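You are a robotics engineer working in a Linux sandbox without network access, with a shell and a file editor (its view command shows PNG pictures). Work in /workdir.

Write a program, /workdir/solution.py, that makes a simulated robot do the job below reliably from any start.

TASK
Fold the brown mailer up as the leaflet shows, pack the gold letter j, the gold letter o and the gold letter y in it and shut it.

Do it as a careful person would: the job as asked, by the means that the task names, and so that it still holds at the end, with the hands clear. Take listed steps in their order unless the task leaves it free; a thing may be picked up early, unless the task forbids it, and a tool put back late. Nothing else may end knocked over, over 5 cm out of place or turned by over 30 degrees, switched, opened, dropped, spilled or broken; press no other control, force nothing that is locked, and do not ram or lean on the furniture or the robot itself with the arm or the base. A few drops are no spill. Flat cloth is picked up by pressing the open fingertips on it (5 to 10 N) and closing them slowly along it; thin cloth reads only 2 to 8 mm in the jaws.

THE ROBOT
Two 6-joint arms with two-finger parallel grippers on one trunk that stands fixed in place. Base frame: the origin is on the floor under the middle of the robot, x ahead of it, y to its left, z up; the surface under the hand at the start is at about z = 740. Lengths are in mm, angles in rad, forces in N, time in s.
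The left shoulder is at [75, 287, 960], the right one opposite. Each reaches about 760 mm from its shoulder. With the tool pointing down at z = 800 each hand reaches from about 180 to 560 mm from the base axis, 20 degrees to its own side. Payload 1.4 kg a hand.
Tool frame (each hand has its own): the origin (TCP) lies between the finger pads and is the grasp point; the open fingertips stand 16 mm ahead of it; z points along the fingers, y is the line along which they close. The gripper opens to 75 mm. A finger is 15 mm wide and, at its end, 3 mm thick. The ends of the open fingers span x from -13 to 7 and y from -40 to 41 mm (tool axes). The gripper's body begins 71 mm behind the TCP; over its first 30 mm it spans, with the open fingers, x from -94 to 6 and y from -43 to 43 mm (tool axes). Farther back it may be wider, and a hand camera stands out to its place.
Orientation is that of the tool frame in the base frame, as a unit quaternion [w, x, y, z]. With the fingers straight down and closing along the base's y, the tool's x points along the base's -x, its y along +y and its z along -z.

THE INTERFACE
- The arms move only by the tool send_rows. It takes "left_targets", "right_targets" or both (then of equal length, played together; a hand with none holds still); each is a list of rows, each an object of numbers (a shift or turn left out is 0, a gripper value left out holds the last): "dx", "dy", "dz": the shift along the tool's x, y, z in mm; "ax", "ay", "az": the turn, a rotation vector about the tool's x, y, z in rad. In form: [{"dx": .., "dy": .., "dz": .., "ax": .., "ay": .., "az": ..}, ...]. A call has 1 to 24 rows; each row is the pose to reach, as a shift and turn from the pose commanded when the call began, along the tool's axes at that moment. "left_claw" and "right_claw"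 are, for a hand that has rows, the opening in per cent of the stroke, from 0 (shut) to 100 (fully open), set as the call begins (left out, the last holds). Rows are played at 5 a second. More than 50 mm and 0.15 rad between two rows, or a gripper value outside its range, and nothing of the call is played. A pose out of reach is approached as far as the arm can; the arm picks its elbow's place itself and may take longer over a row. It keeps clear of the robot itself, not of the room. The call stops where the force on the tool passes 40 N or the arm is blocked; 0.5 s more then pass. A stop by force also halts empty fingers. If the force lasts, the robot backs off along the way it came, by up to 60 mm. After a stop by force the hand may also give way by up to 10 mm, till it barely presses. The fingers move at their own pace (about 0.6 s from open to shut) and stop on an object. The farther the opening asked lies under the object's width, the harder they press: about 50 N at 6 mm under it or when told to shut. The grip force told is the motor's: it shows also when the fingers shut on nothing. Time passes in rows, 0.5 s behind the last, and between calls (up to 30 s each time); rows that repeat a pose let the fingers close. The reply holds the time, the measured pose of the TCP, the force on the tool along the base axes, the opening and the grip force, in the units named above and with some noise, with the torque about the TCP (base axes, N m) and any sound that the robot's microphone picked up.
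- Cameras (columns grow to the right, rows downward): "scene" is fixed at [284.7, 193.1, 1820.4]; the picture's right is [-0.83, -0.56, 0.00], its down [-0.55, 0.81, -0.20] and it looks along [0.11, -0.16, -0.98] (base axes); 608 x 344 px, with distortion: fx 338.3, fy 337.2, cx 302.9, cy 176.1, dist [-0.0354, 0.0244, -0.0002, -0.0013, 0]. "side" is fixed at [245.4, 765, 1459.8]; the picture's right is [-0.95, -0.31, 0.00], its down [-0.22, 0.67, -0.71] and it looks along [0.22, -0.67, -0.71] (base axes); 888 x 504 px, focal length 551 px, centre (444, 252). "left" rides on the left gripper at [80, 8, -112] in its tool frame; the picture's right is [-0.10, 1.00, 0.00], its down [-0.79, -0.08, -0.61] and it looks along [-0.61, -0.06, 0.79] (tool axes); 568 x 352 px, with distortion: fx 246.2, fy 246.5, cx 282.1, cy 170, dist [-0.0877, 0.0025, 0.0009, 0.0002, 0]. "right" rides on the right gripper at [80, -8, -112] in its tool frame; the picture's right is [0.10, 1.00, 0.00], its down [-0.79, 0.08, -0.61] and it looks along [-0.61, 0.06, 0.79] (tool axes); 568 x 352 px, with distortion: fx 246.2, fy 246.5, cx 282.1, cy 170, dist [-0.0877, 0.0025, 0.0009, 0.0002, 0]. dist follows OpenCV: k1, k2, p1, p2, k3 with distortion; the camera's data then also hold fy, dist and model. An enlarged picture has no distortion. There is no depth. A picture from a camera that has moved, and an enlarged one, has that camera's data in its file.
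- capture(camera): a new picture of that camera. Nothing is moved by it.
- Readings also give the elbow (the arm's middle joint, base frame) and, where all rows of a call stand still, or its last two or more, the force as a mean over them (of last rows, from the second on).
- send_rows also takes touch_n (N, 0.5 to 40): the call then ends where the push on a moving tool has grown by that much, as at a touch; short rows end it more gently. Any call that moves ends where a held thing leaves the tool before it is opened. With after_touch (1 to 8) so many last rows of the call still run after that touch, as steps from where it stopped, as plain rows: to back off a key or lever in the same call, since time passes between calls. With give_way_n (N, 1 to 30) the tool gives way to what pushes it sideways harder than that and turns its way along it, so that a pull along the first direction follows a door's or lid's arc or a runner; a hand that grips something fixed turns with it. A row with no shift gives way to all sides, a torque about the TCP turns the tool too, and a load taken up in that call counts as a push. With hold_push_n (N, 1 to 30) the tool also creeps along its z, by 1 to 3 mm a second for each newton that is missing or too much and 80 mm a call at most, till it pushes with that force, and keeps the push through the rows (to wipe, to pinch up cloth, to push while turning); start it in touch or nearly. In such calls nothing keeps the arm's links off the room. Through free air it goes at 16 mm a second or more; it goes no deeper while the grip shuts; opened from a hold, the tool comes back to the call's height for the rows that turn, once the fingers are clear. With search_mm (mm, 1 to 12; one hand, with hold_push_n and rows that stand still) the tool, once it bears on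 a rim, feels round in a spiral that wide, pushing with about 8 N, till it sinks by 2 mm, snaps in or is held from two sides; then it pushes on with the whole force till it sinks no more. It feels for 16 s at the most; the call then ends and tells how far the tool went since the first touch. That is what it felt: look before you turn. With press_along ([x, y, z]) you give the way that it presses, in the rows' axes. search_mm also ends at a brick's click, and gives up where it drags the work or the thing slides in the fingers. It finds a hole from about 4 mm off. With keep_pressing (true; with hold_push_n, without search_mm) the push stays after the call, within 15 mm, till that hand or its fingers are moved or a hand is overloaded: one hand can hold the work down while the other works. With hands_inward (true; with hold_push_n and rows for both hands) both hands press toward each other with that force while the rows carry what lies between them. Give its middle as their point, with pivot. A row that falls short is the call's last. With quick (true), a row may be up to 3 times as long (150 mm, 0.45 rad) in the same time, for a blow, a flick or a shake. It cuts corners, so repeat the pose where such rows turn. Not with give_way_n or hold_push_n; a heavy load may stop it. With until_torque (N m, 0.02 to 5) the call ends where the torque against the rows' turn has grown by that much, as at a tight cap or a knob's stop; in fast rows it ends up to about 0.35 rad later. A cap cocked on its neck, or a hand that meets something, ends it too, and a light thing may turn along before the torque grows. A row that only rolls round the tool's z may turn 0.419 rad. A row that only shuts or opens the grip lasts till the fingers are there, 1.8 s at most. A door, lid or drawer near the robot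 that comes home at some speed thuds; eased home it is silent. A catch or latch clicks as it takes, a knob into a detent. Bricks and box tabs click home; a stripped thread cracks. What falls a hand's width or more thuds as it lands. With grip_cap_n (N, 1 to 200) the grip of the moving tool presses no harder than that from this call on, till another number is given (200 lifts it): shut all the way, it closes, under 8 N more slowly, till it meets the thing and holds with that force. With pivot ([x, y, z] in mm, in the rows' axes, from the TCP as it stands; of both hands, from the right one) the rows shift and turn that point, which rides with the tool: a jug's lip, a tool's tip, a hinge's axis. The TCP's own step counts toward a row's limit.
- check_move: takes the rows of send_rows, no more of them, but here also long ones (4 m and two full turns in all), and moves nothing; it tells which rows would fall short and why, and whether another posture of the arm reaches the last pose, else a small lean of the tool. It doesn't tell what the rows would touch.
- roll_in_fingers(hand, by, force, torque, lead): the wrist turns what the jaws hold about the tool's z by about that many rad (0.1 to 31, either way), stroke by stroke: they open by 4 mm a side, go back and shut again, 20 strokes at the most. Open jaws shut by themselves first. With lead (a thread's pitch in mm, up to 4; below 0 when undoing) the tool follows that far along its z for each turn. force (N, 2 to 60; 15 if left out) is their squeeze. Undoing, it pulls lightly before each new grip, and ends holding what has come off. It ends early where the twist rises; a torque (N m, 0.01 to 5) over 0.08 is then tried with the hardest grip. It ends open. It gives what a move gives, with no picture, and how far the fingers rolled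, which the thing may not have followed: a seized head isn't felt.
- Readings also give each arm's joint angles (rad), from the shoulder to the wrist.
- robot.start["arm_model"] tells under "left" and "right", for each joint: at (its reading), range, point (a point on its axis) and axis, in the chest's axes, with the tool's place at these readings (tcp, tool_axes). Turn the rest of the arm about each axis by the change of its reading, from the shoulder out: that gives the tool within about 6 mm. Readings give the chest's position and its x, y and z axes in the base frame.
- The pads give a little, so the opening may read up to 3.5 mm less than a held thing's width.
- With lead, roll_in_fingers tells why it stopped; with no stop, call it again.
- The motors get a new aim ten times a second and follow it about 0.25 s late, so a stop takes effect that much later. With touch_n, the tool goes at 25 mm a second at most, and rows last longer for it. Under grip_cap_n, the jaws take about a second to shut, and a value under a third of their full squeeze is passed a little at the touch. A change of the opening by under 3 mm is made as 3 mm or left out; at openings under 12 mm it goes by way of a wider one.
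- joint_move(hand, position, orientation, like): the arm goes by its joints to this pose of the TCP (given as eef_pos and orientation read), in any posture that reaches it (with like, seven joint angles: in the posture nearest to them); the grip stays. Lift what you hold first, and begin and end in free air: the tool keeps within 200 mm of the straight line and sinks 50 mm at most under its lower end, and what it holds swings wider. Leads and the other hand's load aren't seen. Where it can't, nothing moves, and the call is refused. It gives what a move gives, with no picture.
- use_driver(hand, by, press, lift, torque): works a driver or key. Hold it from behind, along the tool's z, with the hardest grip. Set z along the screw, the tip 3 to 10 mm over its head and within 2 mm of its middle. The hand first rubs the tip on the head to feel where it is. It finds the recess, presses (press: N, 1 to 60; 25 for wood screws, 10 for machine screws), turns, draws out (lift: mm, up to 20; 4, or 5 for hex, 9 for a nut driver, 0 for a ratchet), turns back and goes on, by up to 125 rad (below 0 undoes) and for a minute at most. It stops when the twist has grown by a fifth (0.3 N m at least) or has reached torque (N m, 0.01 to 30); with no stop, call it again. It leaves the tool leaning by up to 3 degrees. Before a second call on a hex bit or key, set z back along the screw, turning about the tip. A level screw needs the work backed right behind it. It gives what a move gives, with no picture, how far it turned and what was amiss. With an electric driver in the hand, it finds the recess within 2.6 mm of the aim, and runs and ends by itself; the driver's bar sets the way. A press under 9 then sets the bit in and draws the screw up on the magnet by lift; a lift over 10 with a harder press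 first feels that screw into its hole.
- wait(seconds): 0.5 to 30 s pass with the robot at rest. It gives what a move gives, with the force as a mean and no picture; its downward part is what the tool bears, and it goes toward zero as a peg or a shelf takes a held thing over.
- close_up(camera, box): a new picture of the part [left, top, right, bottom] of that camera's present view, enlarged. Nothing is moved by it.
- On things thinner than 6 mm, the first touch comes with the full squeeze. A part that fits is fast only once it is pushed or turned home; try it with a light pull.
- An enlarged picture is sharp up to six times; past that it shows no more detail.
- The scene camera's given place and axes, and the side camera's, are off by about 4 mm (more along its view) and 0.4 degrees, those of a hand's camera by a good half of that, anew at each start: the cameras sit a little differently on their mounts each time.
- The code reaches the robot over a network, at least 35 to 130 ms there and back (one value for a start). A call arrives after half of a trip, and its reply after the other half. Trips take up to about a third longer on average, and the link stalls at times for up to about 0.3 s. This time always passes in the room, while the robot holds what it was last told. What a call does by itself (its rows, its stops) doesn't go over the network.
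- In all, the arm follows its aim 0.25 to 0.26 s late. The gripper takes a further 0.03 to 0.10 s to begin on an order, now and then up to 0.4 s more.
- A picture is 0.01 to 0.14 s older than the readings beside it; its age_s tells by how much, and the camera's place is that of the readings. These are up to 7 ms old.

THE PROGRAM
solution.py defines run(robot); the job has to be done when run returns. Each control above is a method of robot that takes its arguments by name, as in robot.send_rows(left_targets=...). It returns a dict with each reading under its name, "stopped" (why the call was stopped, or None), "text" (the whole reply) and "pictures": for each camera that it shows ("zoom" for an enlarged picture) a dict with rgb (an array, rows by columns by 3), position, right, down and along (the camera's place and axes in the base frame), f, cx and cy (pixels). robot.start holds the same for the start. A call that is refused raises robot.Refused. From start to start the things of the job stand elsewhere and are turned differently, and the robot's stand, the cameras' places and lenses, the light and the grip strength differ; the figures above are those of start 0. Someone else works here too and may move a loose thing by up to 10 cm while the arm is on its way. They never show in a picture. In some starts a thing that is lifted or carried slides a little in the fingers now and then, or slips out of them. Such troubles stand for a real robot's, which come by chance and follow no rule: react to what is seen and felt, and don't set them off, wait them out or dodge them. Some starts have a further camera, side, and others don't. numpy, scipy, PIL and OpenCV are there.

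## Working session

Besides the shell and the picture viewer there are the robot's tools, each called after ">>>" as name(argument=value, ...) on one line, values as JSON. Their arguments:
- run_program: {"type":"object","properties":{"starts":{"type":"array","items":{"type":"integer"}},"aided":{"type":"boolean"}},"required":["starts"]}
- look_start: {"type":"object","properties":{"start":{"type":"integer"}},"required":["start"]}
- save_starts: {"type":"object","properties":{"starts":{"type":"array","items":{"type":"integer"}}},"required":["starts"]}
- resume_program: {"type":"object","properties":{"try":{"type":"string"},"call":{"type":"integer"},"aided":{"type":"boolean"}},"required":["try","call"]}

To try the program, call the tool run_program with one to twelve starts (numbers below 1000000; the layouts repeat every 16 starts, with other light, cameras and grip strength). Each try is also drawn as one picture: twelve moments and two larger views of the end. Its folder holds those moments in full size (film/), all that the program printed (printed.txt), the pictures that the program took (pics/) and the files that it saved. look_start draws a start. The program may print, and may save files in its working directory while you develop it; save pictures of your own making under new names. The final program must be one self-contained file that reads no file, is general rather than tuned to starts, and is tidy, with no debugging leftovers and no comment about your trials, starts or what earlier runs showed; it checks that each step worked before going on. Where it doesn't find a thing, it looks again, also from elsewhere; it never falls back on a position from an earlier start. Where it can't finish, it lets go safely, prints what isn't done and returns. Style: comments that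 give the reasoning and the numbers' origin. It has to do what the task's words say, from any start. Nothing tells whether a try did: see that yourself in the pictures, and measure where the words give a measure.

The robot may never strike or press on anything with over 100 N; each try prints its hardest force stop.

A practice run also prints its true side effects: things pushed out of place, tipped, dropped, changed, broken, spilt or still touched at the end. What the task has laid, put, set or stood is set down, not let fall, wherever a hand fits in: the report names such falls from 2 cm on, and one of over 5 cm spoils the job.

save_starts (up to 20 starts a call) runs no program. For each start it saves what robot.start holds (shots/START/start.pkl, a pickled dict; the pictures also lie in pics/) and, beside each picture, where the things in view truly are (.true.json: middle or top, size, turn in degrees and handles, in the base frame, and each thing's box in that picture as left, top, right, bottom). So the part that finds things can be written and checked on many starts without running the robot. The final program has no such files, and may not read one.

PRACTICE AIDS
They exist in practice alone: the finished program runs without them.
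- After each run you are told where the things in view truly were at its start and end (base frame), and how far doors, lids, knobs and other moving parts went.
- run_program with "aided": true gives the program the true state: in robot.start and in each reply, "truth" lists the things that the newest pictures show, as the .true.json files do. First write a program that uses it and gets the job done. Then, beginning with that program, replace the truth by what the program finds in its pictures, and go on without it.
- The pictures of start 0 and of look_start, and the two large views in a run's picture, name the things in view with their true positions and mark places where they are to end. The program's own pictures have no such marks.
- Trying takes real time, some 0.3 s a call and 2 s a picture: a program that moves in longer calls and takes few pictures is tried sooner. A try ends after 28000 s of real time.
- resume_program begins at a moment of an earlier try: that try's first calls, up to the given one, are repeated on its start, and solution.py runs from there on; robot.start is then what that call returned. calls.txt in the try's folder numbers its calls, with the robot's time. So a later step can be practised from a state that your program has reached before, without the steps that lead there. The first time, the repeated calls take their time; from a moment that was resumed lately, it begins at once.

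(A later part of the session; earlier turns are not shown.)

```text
truly, at the start (base frame, mm): brown mailer middle [372.0, 174.0, 741.0], turned -87.0 degrees; gold letter j middle [246.0, -182.0, 757.0], turned 91.0 degrees; brown mailer inside top [376.0, 174.0, 743.0], turned -87.0 degrees; gold letter o middle [334.0, -181.0, 757.0], turned 91.0 degrees; gold letter y middle [422.0, -180.0, 757.0], turned 91.0 degrees; order board middle [334.0, -181.0, 744.0], turned 91.0 degrees; brown mailer right front ear middle [280.0, 46.0, 741.0], turned to -0.0 degrees (shut 90.0, open 0.0); brown mailer front wall middle [273.0, 169.0, 741.0], turned to 0.0 degrees (shut 90.0, open 0.0); brown mailer right inner wall middle [382.0, -43.0, 741.0], turned to 0.0 degrees (shut 90.0, open 0.0); brown mailer right outer wall middle [378.0, 38.0, 741.0], turned to 0.0 degrees (shut 90.0, open 0.0); brown mailer right wall top middle [380.0, -3.0, 741.0], turned to 0.0 degrees (shut 90.0, open 0.0); brown mailer left front ear middle [268.0, 291.0, 741.0], turned to -0.0 degrees (shut 90.0, open 0.0); brown mailer right back ear middle [475.0, 56.0, 741.0], turned to 0.0 degrees (shut 90.0, open 0.0); brown mailer back wall middle [471.0, 178.0, 741.0], turned to -0.0 degrees (shut 90.0, open 0.0); brown mailer left outer wall middle [365.0, 310.0, 741.0], turned to 0.0 degrees (shut 90.0, open 0.0); brown mailer left wall top middle [363.0, 350.0, 741.0], turned to 0.0 degrees (shut 90.0, open 0.0)
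truly, at the end (base frame, mm): brown mailer middle [385.0, 196.0, 778.0], turned -78.0 degrees; gold letter j middle [246.0, -182.0, 757.0], turned 91.0 degrees; brown mailer inside top [389.0, 197.0, 777.0], turned -78.0 degrees; gold letter o middle [334.0, -181.0, 757.0], turned 91.0 degrees; gold letter y middle [422.0, -180.0, 757.0], turned 91.0 degrees; brown mailer left inner wall middle [395.0, 384.0, 845.0], turned to 18.6 degrees (shut 90.0, open 0.0); brown mailer left wall top middle [380.0, 358.0, 818.0], turned to 1.1 degrees (shut 90.0, open 0.0); brown mailer left front ear middle [341.0, 284.0, 854.0], turned to 89.3 degrees (shut 90.0, open 0.0); brown mailer left outer wall middle [372.0, 324.0, 797.0], turned to 38.9 degrees (shut 90.0, open 0.0); brown mailer front wall middle [334.0, 185.0, 852.0], turned to 48.2 degrees (shut 90.0, open 0.0); brown mailer left back ear middle [448.0, 307.0, 769.0], turned to 89.2 degrees (shut 90.0, open 0.0)
truly, parts that move: brown mailer right front ear turns from 90 (shut) to 0 (open) degrees: -0 at the start, -0 to 165.9 on the way, 77.3 at the end; brown mailer front wall turns from 90 (shut) to 0 (open) degrees: 0 at the start, -4.3 to 90.8 on the way, 48.2 at the end; brown mailer right inner wall turns from 90 (shut) to 0 (open) degrees: 0 at the start, 0 to 45.6 on the way, 18.5 at the end; brown mailer right outer wall turns from 90 (shut) to 0 (open) degrees: 0 at the start, -0.1 to 55.3 on the way, 19.3 at the end; brown mailer right wall top turns from 90 (shut) to 0 (open) degrees: 0 at the start, -1.1 to 8.5 on the way, 0.7 at the end; brown mailer left front ear turns from 90 (shut) to 0 (open) degrees: -0 at the start, -0 to 172 on the way, 89.3 at the end; brown mailer right back ear turns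 from 90 (shut) to 0 (open) degrees: 0 at the start, 0 to 161.1 on the way, 81.7 at the end; brown mailer back wall turns from 90 (shut) to 0 (open) degrees: -0 at the start, -1 to 87.8 on the way, 37.3 at the end
Setback in raising front and back and locking the left wall: the mailer does not look as it should.
STOPPED 335 build_left_wall Unfinished('the mailer cannot be made out')

start 134: the program ran to its end; ended at 1014 s after 528 calls; force stops 2, the hardest at 40 N; side effects: none; picture: runs/056_start134/film.png
truly, at the start (base frame, mm): brown mailer middle [304.0, 119.0, 741.0], turned -103.0 degrees; gold letter j middle [273.0, -222.0, 757.0], turned 56.0 degrees; brown mailer inside top [308.0, 118.0, 743.0], turned -103.0 degrees; gold letter o middle [346.0, -271.0, 757.0], turned 56.0 degrees; gold letter y middle [419.0, -320.0, 757.0], turned 56.0 degrees; order board middle [346.0, -271.0, 744.0], turned 56.0 degrees; brown mailer right outer wall middle [275.0, -14.0, 741.0], turned to 0.0 degrees (shut 90.0, open 0.0); brown mailer front wall middle [208.0, 141.0, 741.0], turned to 0.0 degrees (shut 90.0, open 0.0); brown mailer right front ear middle [182.0, 21.0, 741.0], turned to -0.0 degrees (shut 90.0, open 0.0); brown mailer right wall top middle [266.0, -53.0, 741.0], turned to 0.0 degrees (shut 90.0, open 0.0); brown mailer back wall middle [401.0, 98.0, 741.0], turned to -0.0 degrees (shut 90.0, open 0.0); brown mailer right back ear middle [373.0, -22.0, 741.0], turned to 0.0 degrees (shut 90.0, open 0.0); brown mailer right inner wall middle [257.0, -93.0, 741.0], turned to 0.0 degrees (shut 90.0, open 0.0); brown mailer left outer wall middle [334.0, 252.0, 741.0], turned to 0.0 degrees (shut 90.0, open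 0.0); brown mailer left front ear middle [236.0, 260.0, 741.0], turned to -0.0 degrees (shut 90.0, open 0.0); brown mailer left back ear middle [426.0, 218.0, 741.0], turned to 0.0 degrees (shut 90.0, open 0.0)
truly, at the end (base frame, mm): brown mailer middle [386.0, 134.0, 741.0], turned -91.0 degrees; gold letter j middle [407.0, 188.0, 751.0], turned 19.0 degrees; brown mailer inside top [390.0, 134.0, 743.0], turned -91.0 degrees; gold letter o middle [379.0, 133.0, 751.0], turned 90.0 degrees; gold letter y middle [381.0, 77.0, 751.0], turned 92.0 degrees; brown mailer left wall top middle [388.0, 229.0, 816.0], turned to 90.8 degrees (shut 90.0, open 0.0); order board middle [347.0, -272.0, 744.0], turned 56.0 degrees; brown mailer left front ear middle [354.0, 229.0, 778.0], turned to 89.6 degrees (shut 90.0, open 0.0); brown mailer left outer wall middle [388.0, 232.0, 779.0], turned to 89.6 degrees (shut 90.0, open 0.0); brown mailer left inner wall middle [388.0, 225.0, 779.0], turned to 88.6 degrees (shut 90.0, open 0.0); brown mailer left lid wing middle [389.0, 221.0, 786.0], turned to 89.2 degrees (shut 90.0, open 0.0)
truly, parts that move: brown mailer right outer wall turns from 90 (shut) to 0 (open) degrees: 0 at the start, -0.2 to 90.3 on the way, 89.7 at the end; brown mailer front wall turns from 90 (shut) to 0 (open) degrees: 0 at the start, -4.3 to 92.2 on the way, 89.4 at the end; brown mailer right front ear turns from 90 (shut) to 0 (open) degrees: -0 at the start, -0 to 170.3 on the way, 89.6 at the end; brown mailer right wall top turns from 90 (shut) to 0 (open) degrees: 0 at the start, -0.4 to 98.2 on the way, 93.3 at the end; brown mailer back wall turns from 90 (shut) to 0 (open) degrees: -0 at the start, -0.9 to 91 on the way, 91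 at the end; brown mailer right back ear turns from 90 (shut) to 0 (open) degrees: 0 at the start, 0 to 172 on the way, 89.6 at the end; brown mailer right inner wall turns from 90 (shut) to 0 (open) degrees: 0 at the start, 0 to 106.5 on the way, 86.1 at the end; brown mailer left outer wall turns from 90 (shut) to 0 (open) degrees: 0 at the start, -0.2 to 92.4 on the way, 89.6 at the end
DONE 528 1014.2

start 135: the program ran to its end; ended at 764 s after 428 calls; force stops 3, the hardest at 40 N; side effects: none; picture: runs/056_start135/film.png
truly, at the start (base frame, mm): brown mailer middle [329.0, 171.0, 741.0], turned -90.0 degrees; gold letter j middle [317.0, -154.0, 757.0], turned 41.0 degrees; brown mailer inside top [333.0, 171.0, 743.0], turned -90.0 degrees; gold letter o middle [374.0, -220.0, 757.0], turned 41.0 degrees; gold letter y middle [433.0, -286.0, 757.0], turned 41.0 degrees; brown mailer front wall middle [230.0, 171.0, 741.0], turned to 0.0 degrees (shut 90.0, open 0.0); brown mailer right outer wall middle [329.0, 35.0, 741.0], turned to 0.0 degrees (shut 90.0, open 0.0); brown mailer right front ear middle [231.0, 48.0, 741.0], turned to -0.0 degrees (shut 90.0, open 0.0); brown mailer back wall middle [428.0, 171.0, 741.0], turned to -0.0 degrees (shut 90.0, open 0.0); brown mailer right inner wall middle [329.0, -46.0, 741.0], turned to 0.0 degrees (shut 90.0, open 0.0); brown mailer right wall top middle [329.0, -6.0, 741.0], turned to 0.0 degrees (shut 90.0, open 0.0); brown mailer right back ear middle [426.0, 48.0, 741.0], turned to 0.0 degrees (shut 90.0, open 0.0); order board middle [374.0, -220.0, 744.0], turned 41.0 degrees; brown mailer left outer wall middle [328.0, 307.0, 741.0], turned to 0.0 degrees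 (shut 90.0, open 0.0); brown mailer left front ear middle [231.0, 293.0, 741.0], turned to -0.0 degrees (shut 90.0, open 0.0); brown mailer left back ear middle [426.0, 293.0, 741.0], turned to 0.0 degrees (shut 90.0, open 0.0)
truly, at the end (base frame, mm): brown mailer middle [388.0, 168.0, 741.0], turned -67.0 degrees; gold letter j middle [317.0, -154.0, 757.0], turned 41.0 degrees; brown mailer inside top [392.0, 170.0, 743.0], turned -67.0 degrees; gold letter o middle [374.0, -220.0, 757.0], turned 41.0 degrees; gold letter y middle [433.0, -286.0, 757.0], turned 41.0 degrees; brown mailer left lid wing middle [410.0, 302.0, 876.0], turned to 0.6 degrees (shut 90.0, open 0.0); brown mailer left wall top middle [351.0, 256.0, 817.0], turned to 79.6 degrees (shut 90.0, open 0.0); brown mailer left front ear middle [318.0, 242.0, 779.0], turned to 89.5 degrees (shut 90.0, open 0.0); brown mailer left outer wall middle [350.0, 259.0, 779.0], turned to 89.7 degrees (shut 90.0, open 0.0); brown mailer left inner wall middle [353.0, 252.0, 781.0], turned to 99.8 degrees (shut 90.0, open 0.0); brown mailer left back ear middle [385.0, 270.0, 780.0], turned to 89.5 degrees (shut 90.0, open 0.0); brown mailer tuck flap middle [462.0, 199.0, 969.0], turned to 0.1 degrees (shut 90.0, open 0.0)
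truly, parts that move: brown mailer front wall turns from 90 (shut) to 0 (open) degrees: 0 at the start, -4.3 to 92.2 on the way, 86.1 at the end; brown mailer right outer wall turns from 90 (shut) to 0 (open) degrees: 0 at the start, -0.2 to 50.6 on the way, 18 at the end; brown mailer right front ear turns from 90 (shut) to 0 (open) degrees: -0 at the start, -0 to 172 on the way, 79 at the end; brown mailer back wall turns from 90 (shut) to 0 (open) degrees: -0 at the start, -1 to 88 on the way, 85.9 at the end; brown mailer right inner wall turns from 90 (shut) to 0 (open) degrees: 0 at the start, 0 to 46.3 on the way, 18.8 at the end; brown mailer right wall top turns from 90 (shut) to 0 (open) degrees: 0 at the start, -1 to 9.1 on the way, 0.7 at the end; brown mailer right back ear turns from 90 (shut) to 0 (open) degrees: 0 at the start, 0 to 171.8 on the way, 75.3 at the end; brown mailer left outer wall turns from 90 (shut) to 0 (open) degrees: 0 at the start, -0.1 to 92.1 on the way, 89.7 at the end
Setback in standing the first ear up: a panel's end slips from the finger.
Setback in locking the right wall: the mailer does not look as it should.
Setback in locking the right wall: the mailer does not look as it should.
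STOPPED 428 build_right_wall Unfinished('the mailer cannot be made out')

start 136: the program ran to its end; ended at 1108 s after 560 calls; force stops 2, the hardest at 43 N; side effects: none; picture: runs/056_start136/film.png
truly, at the start (base frame, mm): brown mailer middle [385.0, 253.0, 741.0], turned -107.0 degrees; gold letter j middle [399.0, -75.0, 757.0], turned 93.0 degrees; brown mailer inside top [389.0, 252.0, 743.0], turned -107.0 degrees; gold letter o middle [487.0, -71.0, 757.0], turned 93.0 degrees; gold letter y middle [574.0, -67.0, 757.0], turned 93.0 degrees; brown mailer right front ear middle [256.0, 164.0, 741.0], turned to -0.0 degrees (shut 90.0, open 0.0); brown mailer right outer wall middle [345.0, 123.0, 741.0], turned to 0.0 degrees (shut 90.0, open 0.0); brown mailer front wall middle [290.0, 282.0, 741.0], turned to 0.0 degrees (shut 90.0, open 0.0); brown mailer right wall top middle [333.0, 84.0, 741.0], turned to 0.0 degrees (shut 90.0, open 0.0); brown mailer right inner wall middle [322.0, 45.0, 741.0], turned to 0.0 degrees (shut 90.0, open 0.0); brown mailer right back ear middle [442.0, 107.0, 741.0], turned to 0.0 degrees (shut 90.0, open 0.0); brown mailer back wall middle [480.0, 224.0, 741.0], turned to -0.0 degrees (shut 90.0, open 0.0); brown mailer left front ear middle [327.0, 399.0, 741.0], turned to -0.0 degrees (shut 90.0, open 0.0); brown mailer left outer wall middle [424.0, 383.0, 741.0], turned to 0.0 degrees (shut 90.0, open 0.0); brown mailer right lid wing middle [539.0, 85.0, 741.0], turned to 0.0 degrees (shut 90.0, open 0.0); brown mailer left back ear middle [514.0, 342.0, 741.0], turned to 0.0 degrees (shut 90.0, open 0.0)
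truly, at the end (base frame, mm): brown mailer middle [379.0, 138.0, 741.0], turned -89.0 degrees; gold letter j middle [390.0, 191.0, 751.0], turned 19.0 degrees; brown mailer inside top [383.0, 138.0, 743.0], turned -89.0 degrees; gold letter o middle [349.0, 140.0, 751.0], turned -28.0 degrees; gold letter y middle [403.0, 81.0, 751.0], turned -180.0 degrees; brown mailer left wall top middle [377.0, 233.0, 817.0], turned to 83.1 degrees (shut 90.0, open 0.0); brown mailer left front ear middle [343.0, 233.0, 778.0], turned to 89.6 degrees (shut 90.0, open 0.0); brown mailer left outer wall middle [377.0, 237.0, 779.0], turned to 89.7 degrees (shut 90.0, open 0.0); brown mailer left inner wall middle [378.0, 230.0, 780.0], turned to 96.3 degrees (shut 90.0, open 0.0); brown mailer left lid wing middle [379.0, 226.0, 786.0], turned to 89.3 degrees (shut 90.0, open 0.0); brown mailer left back ear middle [411.0, 234.0, 777.0], turned to 89.6 degrees (shut 90.0, open 0.0)
truly, parts that move: brown mailer right front ear turns from 90 (shut) to 0 (open) degrees: -0 at the start, -0.1 to 171.8 on the way, 89.6 at the end; brown mailer right outer wall turns from 90 (shut) to 0 (open) degrees: 0 at the start, -0.1 to 90.4 on the way, 89.6 at the end; brown mailer front wall turns from 90 (shut) to 0 (open) degrees: 0 at the start, -3.1 to 92.2 on the way, 89.3 at the end; brown mailer right wall top turns from 90 (shut) to 0 (open) degrees: 0 at the start, -0.8 to 97.8 on the way, 88.9 at the end; brown mailer right inner wall turns from 90 (shut) to 0 (open) degrees: 0 at the start, 0 to 110.8 on the way, 90.6 at the end; brown mailer right back ear turns from 90 (shut) to 0 (open) degrees: 0 at the start, 0 to 171.9 on the way, 89.6 at the end; brown mailer back wall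 turns from 90 (shut) to 0 (open) degrees: -0 at the start, -0.7 to 91 on the way, 90.7 at the end; brown mailer left front ear turns from 90 (shut) to 0 (open) degrees: -0 at the start, -0 to 172 on the way, 89.6 at the end
DONE 560 1107.8

start 137: the program ran to its end; ended at 971 s after 500 calls; force stops 2, the hardest at 40 N; side effects: none; picture: runs/056_start137/film.png
truly, at the start (base frame, mm): brown mailer middle [282.0, 52.0, 741.0], turned -106.0 degrees; gold letter j middle [532.0, -318.0, 757.0], turned -100.0 degrees; brown mailer inside top [285.0, 51.0, 743.0], turned -106.0 degrees; gold letter o middle [445.0, -302.0, 757.0], turned -100.0 degrees; gold letter y middle [359.0, -287.0, 757.0], turned -100.0 degrees; brown mailer front wall middle [187.0, 79.0, 741.0], turned to 0.0 degrees (shut 90.0, open 0.0); brown mailer back wall middle [377.0, 24.0, 741.0], turned to -0.0 degrees (shut 90.0, open 0.0); brown mailer right outer wall middle [244.0, -79.0, 741.0], turned to 0.0 degrees (shut 90.0, open 0.0); brown mailer right front ear middle [154.0, -39.0, 741.0], turned to -0.0 degrees (shut 90.0, open 0.0); brown mailer right back ear middle [341.0, -93.0, 741.0], turned to 0.0 degrees (shut 90.0, open 0.0); brown mailer right wall top middle [232.0, -118.0, 741.0], turned to 0.0 degrees (shut 90.0, open 0.0); brown mailer left outer wall middle [320.0, 182.0, 741.0], turned to 0.0 degrees (shut 90.0, open 0.0); brown mailer left front ear middle [222.0, 197.0, 741.0], turned to -0.0 degrees (shut 90.0, open 0.0); brown mailer left back ear middle [410.0, 142.0, 741.0], turned to 0.0 degrees (shut 90.0, open 0.0); brown mailer right inner wall middle [221.0, -157.0, 741.0], turned to 0.0 degrees (shut 90.0, open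 0.0); brown mailer lid middle [470.0, -3.0, 741.0], turned to -0.0 degrees (shut 90.0, open 0.0)
truly, at the end (base frame, mm): brown mailer middle [391.0, 149.0, 741.0], turned -91.0 degrees; gold letter j middle [376.0, 98.0, 751.0], turned 1.0 degrees; brown mailer inside top [395.0, 149.0, 743.0], turned -91.0 degrees; gold letter o middle [422.0, 148.0, 751.0], turned -107.0 degrees; brown mailer left wall top middle [394.0, 244.0, 817.0], turned to 79.7 degrees (shut 90.0, open 0.0); brown mailer left front ear middle [360.0, 245.0, 778.0], turned to 89.6 degrees (shut 90.0, open 0.0); brown mailer left outer wall middle [394.0, 248.0, 779.0], turned to 89.7 degrees (shut 90.0, open 0.0); brown mailer left inner wall middle [394.0, 241.0, 781.0], turned to 99.7 degrees (shut 90.0, open 0.0); brown mailer left lid wing middle [395.0, 237.0, 786.0], turned to 89.3 degrees (shut 90.0, open 0.0); order board middle [445.0, -302.0, 744.0], turned -100.0 degrees; brown mailer left back ear middle [427.0, 243.0, 777.0], turned to 89.6 degrees (shut 90.0, open 0.0)
truly, parts that move: brown mailer front wall turns from 90 (shut) to 0 (open) degrees: 0 at the start, -2.4 to 92.2 on the way, 89.3 at the end; brown mailer back wall turns from 90 (shut) to 0 (open) degrees: -0 at the start, -1 to 91 on the way, 91 at the end; brown mailer right outer wall turns from 90 (shut) to 0 (open) degrees: 0 at the start, -0.2 to 90.4 on the way, 89.6 at the end; brown mailer right front ear turns from 90 (shut) to 0 (open) degrees: -0 at the start, -0 to 172 on the way, 89.6 at the end; brown mailer right back ear turns from 90 (shut) to 0 (open) degrees: 0 at the start, 0 to 171.9 on the way, 89.6 at the end; brown mailer right wall top turns from 90 (shut) to 0 (open) degrees: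 0 at the start, -0.8 to 97.8 on the way, 90 at the end; brown mailer left outer wall turns from 90 (shut) to 0 (open) degrees: 0 at the start, -0.1 to 93.4 on the way, 89.7 at the end; brown mailer left front ear turns from 90 (shut) to 0 (open) degrees: -0 at the start, -0.1 to 172 on the way, 89.6 at the end
DONE 500 970.8

start 138: the program ran to its end; ended at 1062 s after 529 calls; force stops 2, the hardest at 40 N; side effects: none; picture: runs/056_start138/film.png
truly, at the start (base frame, mm): brown mailer middle [358.0, 59.0, 741.0], turned -82.0 degrees; gold letter j middle [638.0, -324.0, 757.0], turned -109.0 degrees; brown mailer inside top [362.0, 60.0, 743.0], turned -82.0 degrees; gold letter o middle [554.0, -295.0, 757.0], turned -109.0 degrees; gold letter y middle [471.0, -267.0, 757.0], turned -109.0 degrees; brown mailer front wall middle [260.0, 46.0, 741.0], turned to 0.0 degrees (shut 90.0, open 0.0); brown mailer right front ear middle [278.0, -75.0, 741.0], turned to 0.0 degrees (shut 90.0, open 0.0); brown mailer left front ear middle [245.0, 168.0, 741.0], turned to -0.0 degrees (shut 90.0, open 0.0); brown mailer right inner wall middle [387.0, -156.0, 741.0], turned to 0.0 degrees (shut 90.0, open 0.0); brown mailer right outer wall middle [376.0, -75.0, 741.0], turned to 0.0 degrees (shut 90.0, open 0.0); brown mailer left outer wall middle [340.0, 194.0, 741.0], turned to 0.0 degrees (shut 90.0, open 0.0); brown mailer right wall top middle [382.0, -116.0, 741.0], turned to 0.0 degrees (shut 90.0, open 0.0); brown mailer back wall middle [457.0, 72.0, 741.0], turned to -0.0 degrees (shut 90.0, open 0.0); order board middle [554.0, -295.0, 744.0], turned -109.0 degrees; brown mailer left wall top middle [335.0, 235.0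, 741.0], turned to 0.0 degrees (shut 90.0, open 0.0); brown mailer right back ear middle [471.0, -49.0, 741.0], turned to 0.0 degrees (shut 90.0, open 0.0)
truly, at the end (base frame, mm): brown mailer middle [387.0, 148.0, 741.0], turned -91.0 degrees; gold letter j middle [371.0, 94.0, 751.0], turned 0.0 degrees; brown mailer inside top [391.0, 148.0, 743.0], turned -91.0 degrees; gold letter o middle [401.0, 148.0, 751.0], turned -107.0 degrees; brown mailer left wall top middle [389.0, 243.0, 816.0], turned to 90.6 degrees (shut 90.0, open 0.0); brown mailer left front ear middle [355.0, 244.0, 778.0], turned to 89.6 degrees (shut 90.0, open 0.0); brown mailer left outer wall middle [389.0, 247.0, 779.0], turned to 89.6 degrees (shut 90.0, open 0.0); brown mailer left inner wall middle [389.0, 239.0, 779.0], turned to 88.8 degrees (shut 90.0, open 0.0); brown mailer left lid wing middle [390.0, 235.0, 786.0], turned to 89.2 degrees (shut 90.0, open 0.0); brown mailer left back ear middle [422.0, 242.0, 777.0], turned to 89.6 degrees (shut 90.0, open 0.0)
truly, parts that move: brown mailer front wall turns from 90 (shut) to 0 (open) degrees: 0 at the start, -0.6 to 92.2 on the way, 89.3 at the end; brown mailer right front ear turns from 90 (shut) to 0 (open) degrees: 0 at the start, 0 to 172 on the way, 89.6 at the end; brown mailer left front ear turns from 90 (shut) to 0 (open) degrees: -0 at the start, -0 to 172 on the way, 89.6 at the end; brown mailer right inner wall turns from 90 (shut) to 0 (open) degrees: 0 at the start, 0 to 112 on the way, 90.2 at the end; brown mailer right outer wall turns from 90 (shut) to 0 (open) degrees: 0 at the start, -0.1 to 90.3 on the way, 89.6 at the end; brown mailer left outer wall turns from 90 (shut) to 0 (open) degrees: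 0 at the start, -0.1 to 92.5 on the way, 89.6 at the end; brown mailer right wall top turns from 90 (shut) to 0 (open) degrees: 0 at the start, -1.8 to 98 on the way, 89.3 at the end; brown mailer back wall turns from 90 (shut) to 0 (open) degrees: -0 at the start, -0.2 to 91 on the way, 91 at the end
DONE 529 1061.7

start 140: the program ran to its end; ended at 1191 s after 611 calls; force stops 2, the hardest at 40 N; side effects: none; picture: runs/056_start140/film.png
truly, at the start (base frame, mm): brown mailer middle [412.0, 170.0, 741.0], turned -68.0 degrees; gold letter j middle [549.0, -147.0, 757.0], turned -92.0 degrees; brown mailer inside top [416.0, 171.0, 743.0], turned -68.0 degrees; gold letter o middle [462.0, -144.0, 757.0], turned -92.0 degrees; gold letter y middle [374.0, -140.0, 757.0], turned -92.0 degrees; brown mailer front wall middle [321.0, 132.0, 741.0], turned to 0.0 degrees (shut 90.0, open 0.0); brown mailer left front ear middle [275.0, 246.0, 741.0], turned to -0.0 degrees (shut 90.0, open 0.0); brown mailer right front ear middle [369.0, 19.0, 741.0], turned to -0.0 degrees (shut 90.0, open 0.0); brown mailer left outer wall middle [360.0, 296.0, 741.0], turned to 0.0 degrees (shut 90.0, open 0.0); brown mailer right outer wall middle [464.0, 44.0, 741.0], turned to 0.0 degrees (shut 90.0, open 0.0); brown mailer left wall top middle [345.0, 333.0, 741.0], turned to 0.0 degrees (shut 90.0, open 0.0); brown mailer back wall middle [504.0, 208.0, 741.0], turned to -0.0 degrees (shut 90.0, open 0.0); brown mailer right wall top middle [480.0, 6.0, 741.0], turned to 0.0 degrees (shut 90.0, open 0.0); brown mailer left inner wall middle [329.0, 370.0, 741.0], turned to 0.0 degrees (shut 90.0, open 0.0); brown mailer left back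 ear middle [456.0, 320.0, 741.0], turned to 0.0 degrees (shut 90.0, open 0.0); brown mailer right back ear middle [549.0, 94.0, 741.0], turned to 0.0 degrees (shut 90.0, open 0.0)
truly, at the end (base frame, mm): brown mailer middle [391.0, 149.0, 741.0], turned -91.0 degrees; gold letter j middle [377.0, 97.0, 751.0], turned -1.0 degrees; brown mailer inside top [395.0, 149.0, 743.0], turned -91.0 degrees; gold letter o middle [423.0, 148.0, 751.0], turned -109.0 degrees; gold letter y middle [421.0, 204.0, 751.0], turned -94.0 degrees; brown mailer left wall top middle [393.0, 244.0, 817.0], turned to 84.1 degrees (shut 90.0, open 0.0); brown mailer left front ear middle [358.0, 245.0, 778.0], turned to 89.6 degrees (shut 90.0, open 0.0); brown mailer left outer wall middle [393.0, 248.0, 779.0], turned to 89.7 degrees (shut 90.0, open 0.0); brown mailer left inner wall middle [393.0, 241.0, 780.0], turned to 95.3 degrees (shut 90.0, open 0.0); brown mailer left lid wing middle [394.0, 237.0, 786.0], turned to 89.2 degrees (shut 90.0, open 0.0); brown mailer left back ear middle [426.0, 244.0, 777.0], turned to 89.6 degrees (shut 90.0, open 0.0)
truly, parts that move: brown mailer front wall turns from 90 (shut) to 0 (open) degrees: 0 at the start, -0.1 to 92.2 on the way, 89.3 at the end; brown mailer left front ear turns from 90 (shut) to 0 (open) degrees: -0 at the start, -0 to 172 on the way, 89.6 at the end; brown mailer right front ear turns from 90 (shut) to 0 (open) degrees: -0 at the start, -0 to 171.9 on the way, 89.6 at the end; brown mailer left outer wall turns from 90 (shut) to 0 (open) degrees: 0 at the start, -0.1 to 91 on the way, 89.7 at the end; brown mailer right outer wall turns from 90 (shut) to 0 (open) degrees: 0 at the start, -0.1 to 90.3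 on the way, 89.6 at the end; brown mailer left wall top turns from 90 (shut) to 0 (open) degrees: 0 at the start, -0.6 to 98.1 on the way, 84.1 at the end; brown mailer back wall turns from 90 (shut) to 0 (open) degrees: -0 at the start, -0.3 to 91 on the way, 91 at the end; brown mailer right wall top turns from 90 (shut) to 0 (open) degrees: 0 at the start, -0.8 to 95.3 on the way, 87.5 at the end
STOPPED 611 close_lid Unfinished('shutting the lid did not work in four attempts')

start 142: the program ran to its end; ended at 1009 s after 519 calls; force stops 2, the hardest at 40 N; side effects: none; picture: runs/056_start142/film.png
truly, at the start (base frame, mm): brown mailer middle [394.0, 278.0, 741.0], turned -77.0 degrees; gold letter j middle [557.0, -138.0, 757.0], turned 165.0 degrees; brown mailer inside top [398.0, 278.0, 743.0], turned -77.0 degrees; gold letter o middle [580.0, -53.0, 757.0], turned 165.0 degrees; gold letter y middle [602.0, 32.0, 757.0], turned 165.0 degrees; brown mailer front wall middle [297.0, 256.0, 741.0], turned to 0.0 degrees (shut 90.0, open 0.0); brown mailer right front ear middle [325.0, 136.0, 741.0], turned to -0.0 degrees (shut 90.0, open 0.0); brown mailer right outer wall middle [424.0, 145.0, 741.0], turned to 0.0 degrees (shut 90.0, open 0.0); brown mailer right wall top middle [433.0, 105.0, 741.0], turned to 0.0 degrees (shut 90.0, open 0.0); brown mailer left front ear middle [271.0, 376.0, 741.0], turned to -0.0 degrees (shut 90.0, open 0.0); brown mailer back wall middle [490.0, 299.0, 741.0], turned to -0.0 degrees (shut 90.0, open 0.0); brown mailer right inner wall middle [441.0, 66.0, 741.0], turned to 0.0 degrees (shut 90.0, open 0.0); brown mailer right back ear middle [516.0, 179.0, 741.0], turned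 to 0.0 degrees (shut 90.0, open 0.0); brown mailer left outer wall middle [364.0, 410.0, 741.0], turned to 0.0 degrees (shut 90.0, open 0.0); brown mailer left wall top middle [355.0, 450.0, 741.0], turned to 0.0 degrees (shut 90.0, open 0.0); brown mailer left back ear middle [462.0, 419.0, 741.0], turned to 0.0 degrees (shut 90.0, open 0.0)
truly, at the end (base frame, mm): brown mailer middle [376.0, 147.0, 741.0], turned -91.0 degrees; gold letter j middle [395.0, 93.0, 751.0], turned 90.0 degrees; brown mailer inside top [380.0, 146.0, 743.0], turned -91.0 degrees; gold letter o middle [382.0, 139.0, 751.0], turned 93.0 degrees; gold letter y middle [404.0, 201.0, 751.0], turned 128.0 degrees; brown mailer left wall top middle [377.0, 242.0, 817.0], turned to 81.5 degrees (shut 90.0, open 0.0); brown mailer left front ear middle [342.0, 242.0, 778.0], turned to 89.6 degrees (shut 90.0, open 0.0); brown mailer left outer wall middle [377.0, 245.0, 779.0], turned to 89.7 degrees (shut 90.0, open 0.0); brown mailer left inner wall middle [377.0, 238.0, 781.0], turned to 97.9 degrees (shut 90.0, open 0.0); brown mailer left lid wing middle [378.0, 234.0, 786.0], turned to 89.3 degrees (shut 90.0, open 0.0); brown mailer left back ear middle [410.0, 241.0, 777.0], turned to 89.6 degrees (shut 90.0, open 0.0)
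truly, parts that move: brown mailer front wall turns from 90 (shut) to 0 (open) degrees: 0 at the start, -0.1 to 92.2 on the way, 89.3 at the end; brown mailer right front ear turns from 90 (shut) to 0 (open) degrees: -0 at the start, -0 to 171.7 on the way, 89.6 at the end; brown mailer right outer wall turns from 90 (shut) to 0 (open) degrees: 0 at the start, -0.2 to 90.3 on the way, 89.6 at the end; brown mailer right wall top turns from 90 (shut) to 0 (open) degrees: 0 at the start, -1.1 to 97.4 on the way, 89 at the end; brown mailer left front ear turns from 90 (shut) to 0 (open) degrees: -0 at the start, -0 to 172 on the way, 89.6 at the end; brown mailer back wall turns from 90 (shut) to 0 (open) degrees: -0 at the start, -1 to 91 on the way, 91 at the end; brown mailer right inner wall turns from 90 (shut) to 0 (open) degrees: 0 at the start, 0 to 111.8 on the way, 90.5 at the end; brown mailer right back ear turns from 90 (shut) to 0 (open) degrees: 0 at the start, 0 to 161.2 on the way, 89.6 at the end
DONE 519 1009.5

start 143: the program ran to its end; ended at 1001 s after 537 calls; force stops 4, the hardest at 40 N; side effects: none; picture: runs/056_start143/film.png
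truly, at the start (base frame, mm): brown mailer middle [364.0, 119.0, 741.0], turned -82.0 degrees; gold letter j middle [487.0, -324.0, 757.0], turned -130.0 degrees; brown mailer inside top [368.0, 120.0, 743.0], turned -82.0 degrees; gold letter o middle [420.0, -267.0, 757.0], turned -130.0 degrees; gold letter y middle [352.0, -211.0, 757.0], turned -130.0 degrees; brown mailer right front ear middle [286.0, -16.0, 741.0], turned to -0.0 degrees (shut 90.0, open 0.0); brown mailer front wall middle [267.0, 105.0, 741.0], turned to 0.0 degrees (shut 90.0, open 0.0); brown mailer right inner wall middle [396.0, -96.0, 741.0], turned to 0.0 degrees (shut 90.0, open 0.0); brown mailer right outer wall middle [384.0, -15.0, 741.0], turned to 0.0 degrees (shut 90.0, open 0.0); brown mailer right wall top middle [390.0, -56.0, 741.0], turned to 0.0 degrees (shut 90.0, open 0.0); order board middle [420.0, -267.0, 744.0], turned -130.0 degrees; brown mailer left front ear middle [250.0, 226.0, 741.0], turned to -0.0 degrees (shut 90.0, open 0.0); brown mailer right back ear middle [479.0, 12.0, 741.0], turned to 0.0 degrees (shut 90.0, open 0.0); brown mailer back wall middle [463.0, 133.0, 741.0], turned to -0.0 degrees (shut 90.0, open 0.0); brown mailer left outer wall middle [345.0, 254.0, 741.0], turned to 0.0 degrees (shut 90.0, open 0.0); brown mailer left wall top middle [339.0, 294.0, 741.0], turned to 0.0 degrees (shut 90.0, open 0.0)
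truly, at the end (base frame, mm): brown mailer middle [387.0, 176.0, 741.0], turned -65.0 degrees; gold letter j middle [487.0, -324.0, 757.0], turned -130.0 degrees; brown mailer inside top [390.0, 178.0, 743.0], turned -65.0 degrees; gold letter o middle [420.0, -267.0, 757.0], turned -130.0 degrees; gold letter y middle [352.0, -211.0, 757.0], turned -130.0 degrees; brown mailer left lid wing middle [396.0, 308.0, 876.0], turned to -1.2 degrees (shut 90.0, open 0.0); brown mailer left wall top middle [346.0, 262.0, 817.0], turned to 88.8 degrees (shut 90.0, open 0.0); brown mailer left outer wall middle [345.0, 265.0, 779.0], turned to 89.6 degrees (shut 90.0, open 0.0); brown mailer left front ear middle [316.0, 248.0, 778.0], turned to 89.6 degrees (shut 90.0, open 0.0); brown mailer left inner wall middle [348.0, 259.0, 780.0], turned to 90.7 degrees (shut 90.0, open 0.0); brown mailer left back ear middle [377.0, 277.0, 778.0], turned to 89.6 degrees (shut 90.0, open 0.0); brown mailer tuck flap middle [446.0, 204.0, 970.0], turned to -0.7 degrees (shut 90.0, open 0.0); order board middle [420.0, -267.0, 744.0], turned -130.0 degrees
truly, parts that move: brown mailer right front ear turns from 90 (shut) to 0 (open) degrees: -0 at the start, -0 to 172 on the way, 89.6 at the end; brown mailer front wall turns from 90 (shut) to 0 (open) degrees: 0 at the start, -1.7 to 92.2 on the way, 89.7 at the end; brown mailer right inner wall turns from 90 (shut) to 0 (open) degrees: 0 at the start, 0 to 112.1 on the way, 87.5 at the end; brown mailer right outer wall turns from 90 (shut) to 0 (open) degrees: 0 at the start, -0.3 to 90.4 on the way, 89.6 at the end; brown mailer right wall top turns from 90 (shut) to 0 (open) degrees: 0 at the start, -1.1 to 98.1 on the way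, 92 at the end; brown mailer left front ear turns from 90 (shut) to 0 (open) degrees: -0 at the start, -0 to 172 on the way, 89.6 at the end; brown mailer right back ear turns from 90 (shut) to 0 (open) degrees: 0 at the start, 0 to 172 on the way, 89.6 at the end; brown mailer back wall turns from 90 (shut) to 0 (open) degrees: -0 at the start, -0.7 to 89.5 on the way, 89.5 at the end
Setback in locking the right wall: the tabs did not click.
Setback in locking the right wall: the flap does not roll over.
Setback in locking the right wall: the flap does not roll over.
Setback in locking the right wall: the tabs did not click.
STOPPED 537 build_right_wall Unfinished('locking the right wall did not work in four attempts')
```

```bash
cd /workdir; ls dev; wc -l dev/k*.py
```

```text
004_start15.pkl
004_start6.pkl
base.py
build.py
cal1.py
cal2.py
cal3.py
clear.pkl
clr.py
cv.py
cv2_.py
dry.py
e1.py
e2.py
e3.py
e4.py
ed.py
fitclear.py
fitclear2.py
fitclear3.py
fitk.py
k1_geom.py
k2_model.py
k3_vision.py
k4_arm.py
k5_letters.py
k6_work.py
k7_look.py
k8_fold.py
k9_job.py
lay.py
lg.sh
log.txt
mk.sh
old
shot.py
t.py
t1.py
t2.py
t3.py
t4.py
t5.py
t6.py
t7.py
t8.py
tv.py
tv1.py
tv2.py
x1.py
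x10.py
x11.py
x12.py
x13.py
x14.py
x15.py
x16.py
x17.py
x18.py
x19.py
x2.py
x20.py
x21.py
x22.py
x3.py
x4.py
x5.py
x6.py
x7.py
x8.py
x9.py
xlib.py
  155 dev/k1_geom.py
  102 dev/k2_model.py
  158 dev/k3_vision.py
  262 dev/k4_arm.py
  169 dev/k5_letters.py
  129 dev/k6_work.py
  194 dev/k7_look.py
  426 dev/k8_fold.py
  261 dev/k9_job.py
 1856 total
```

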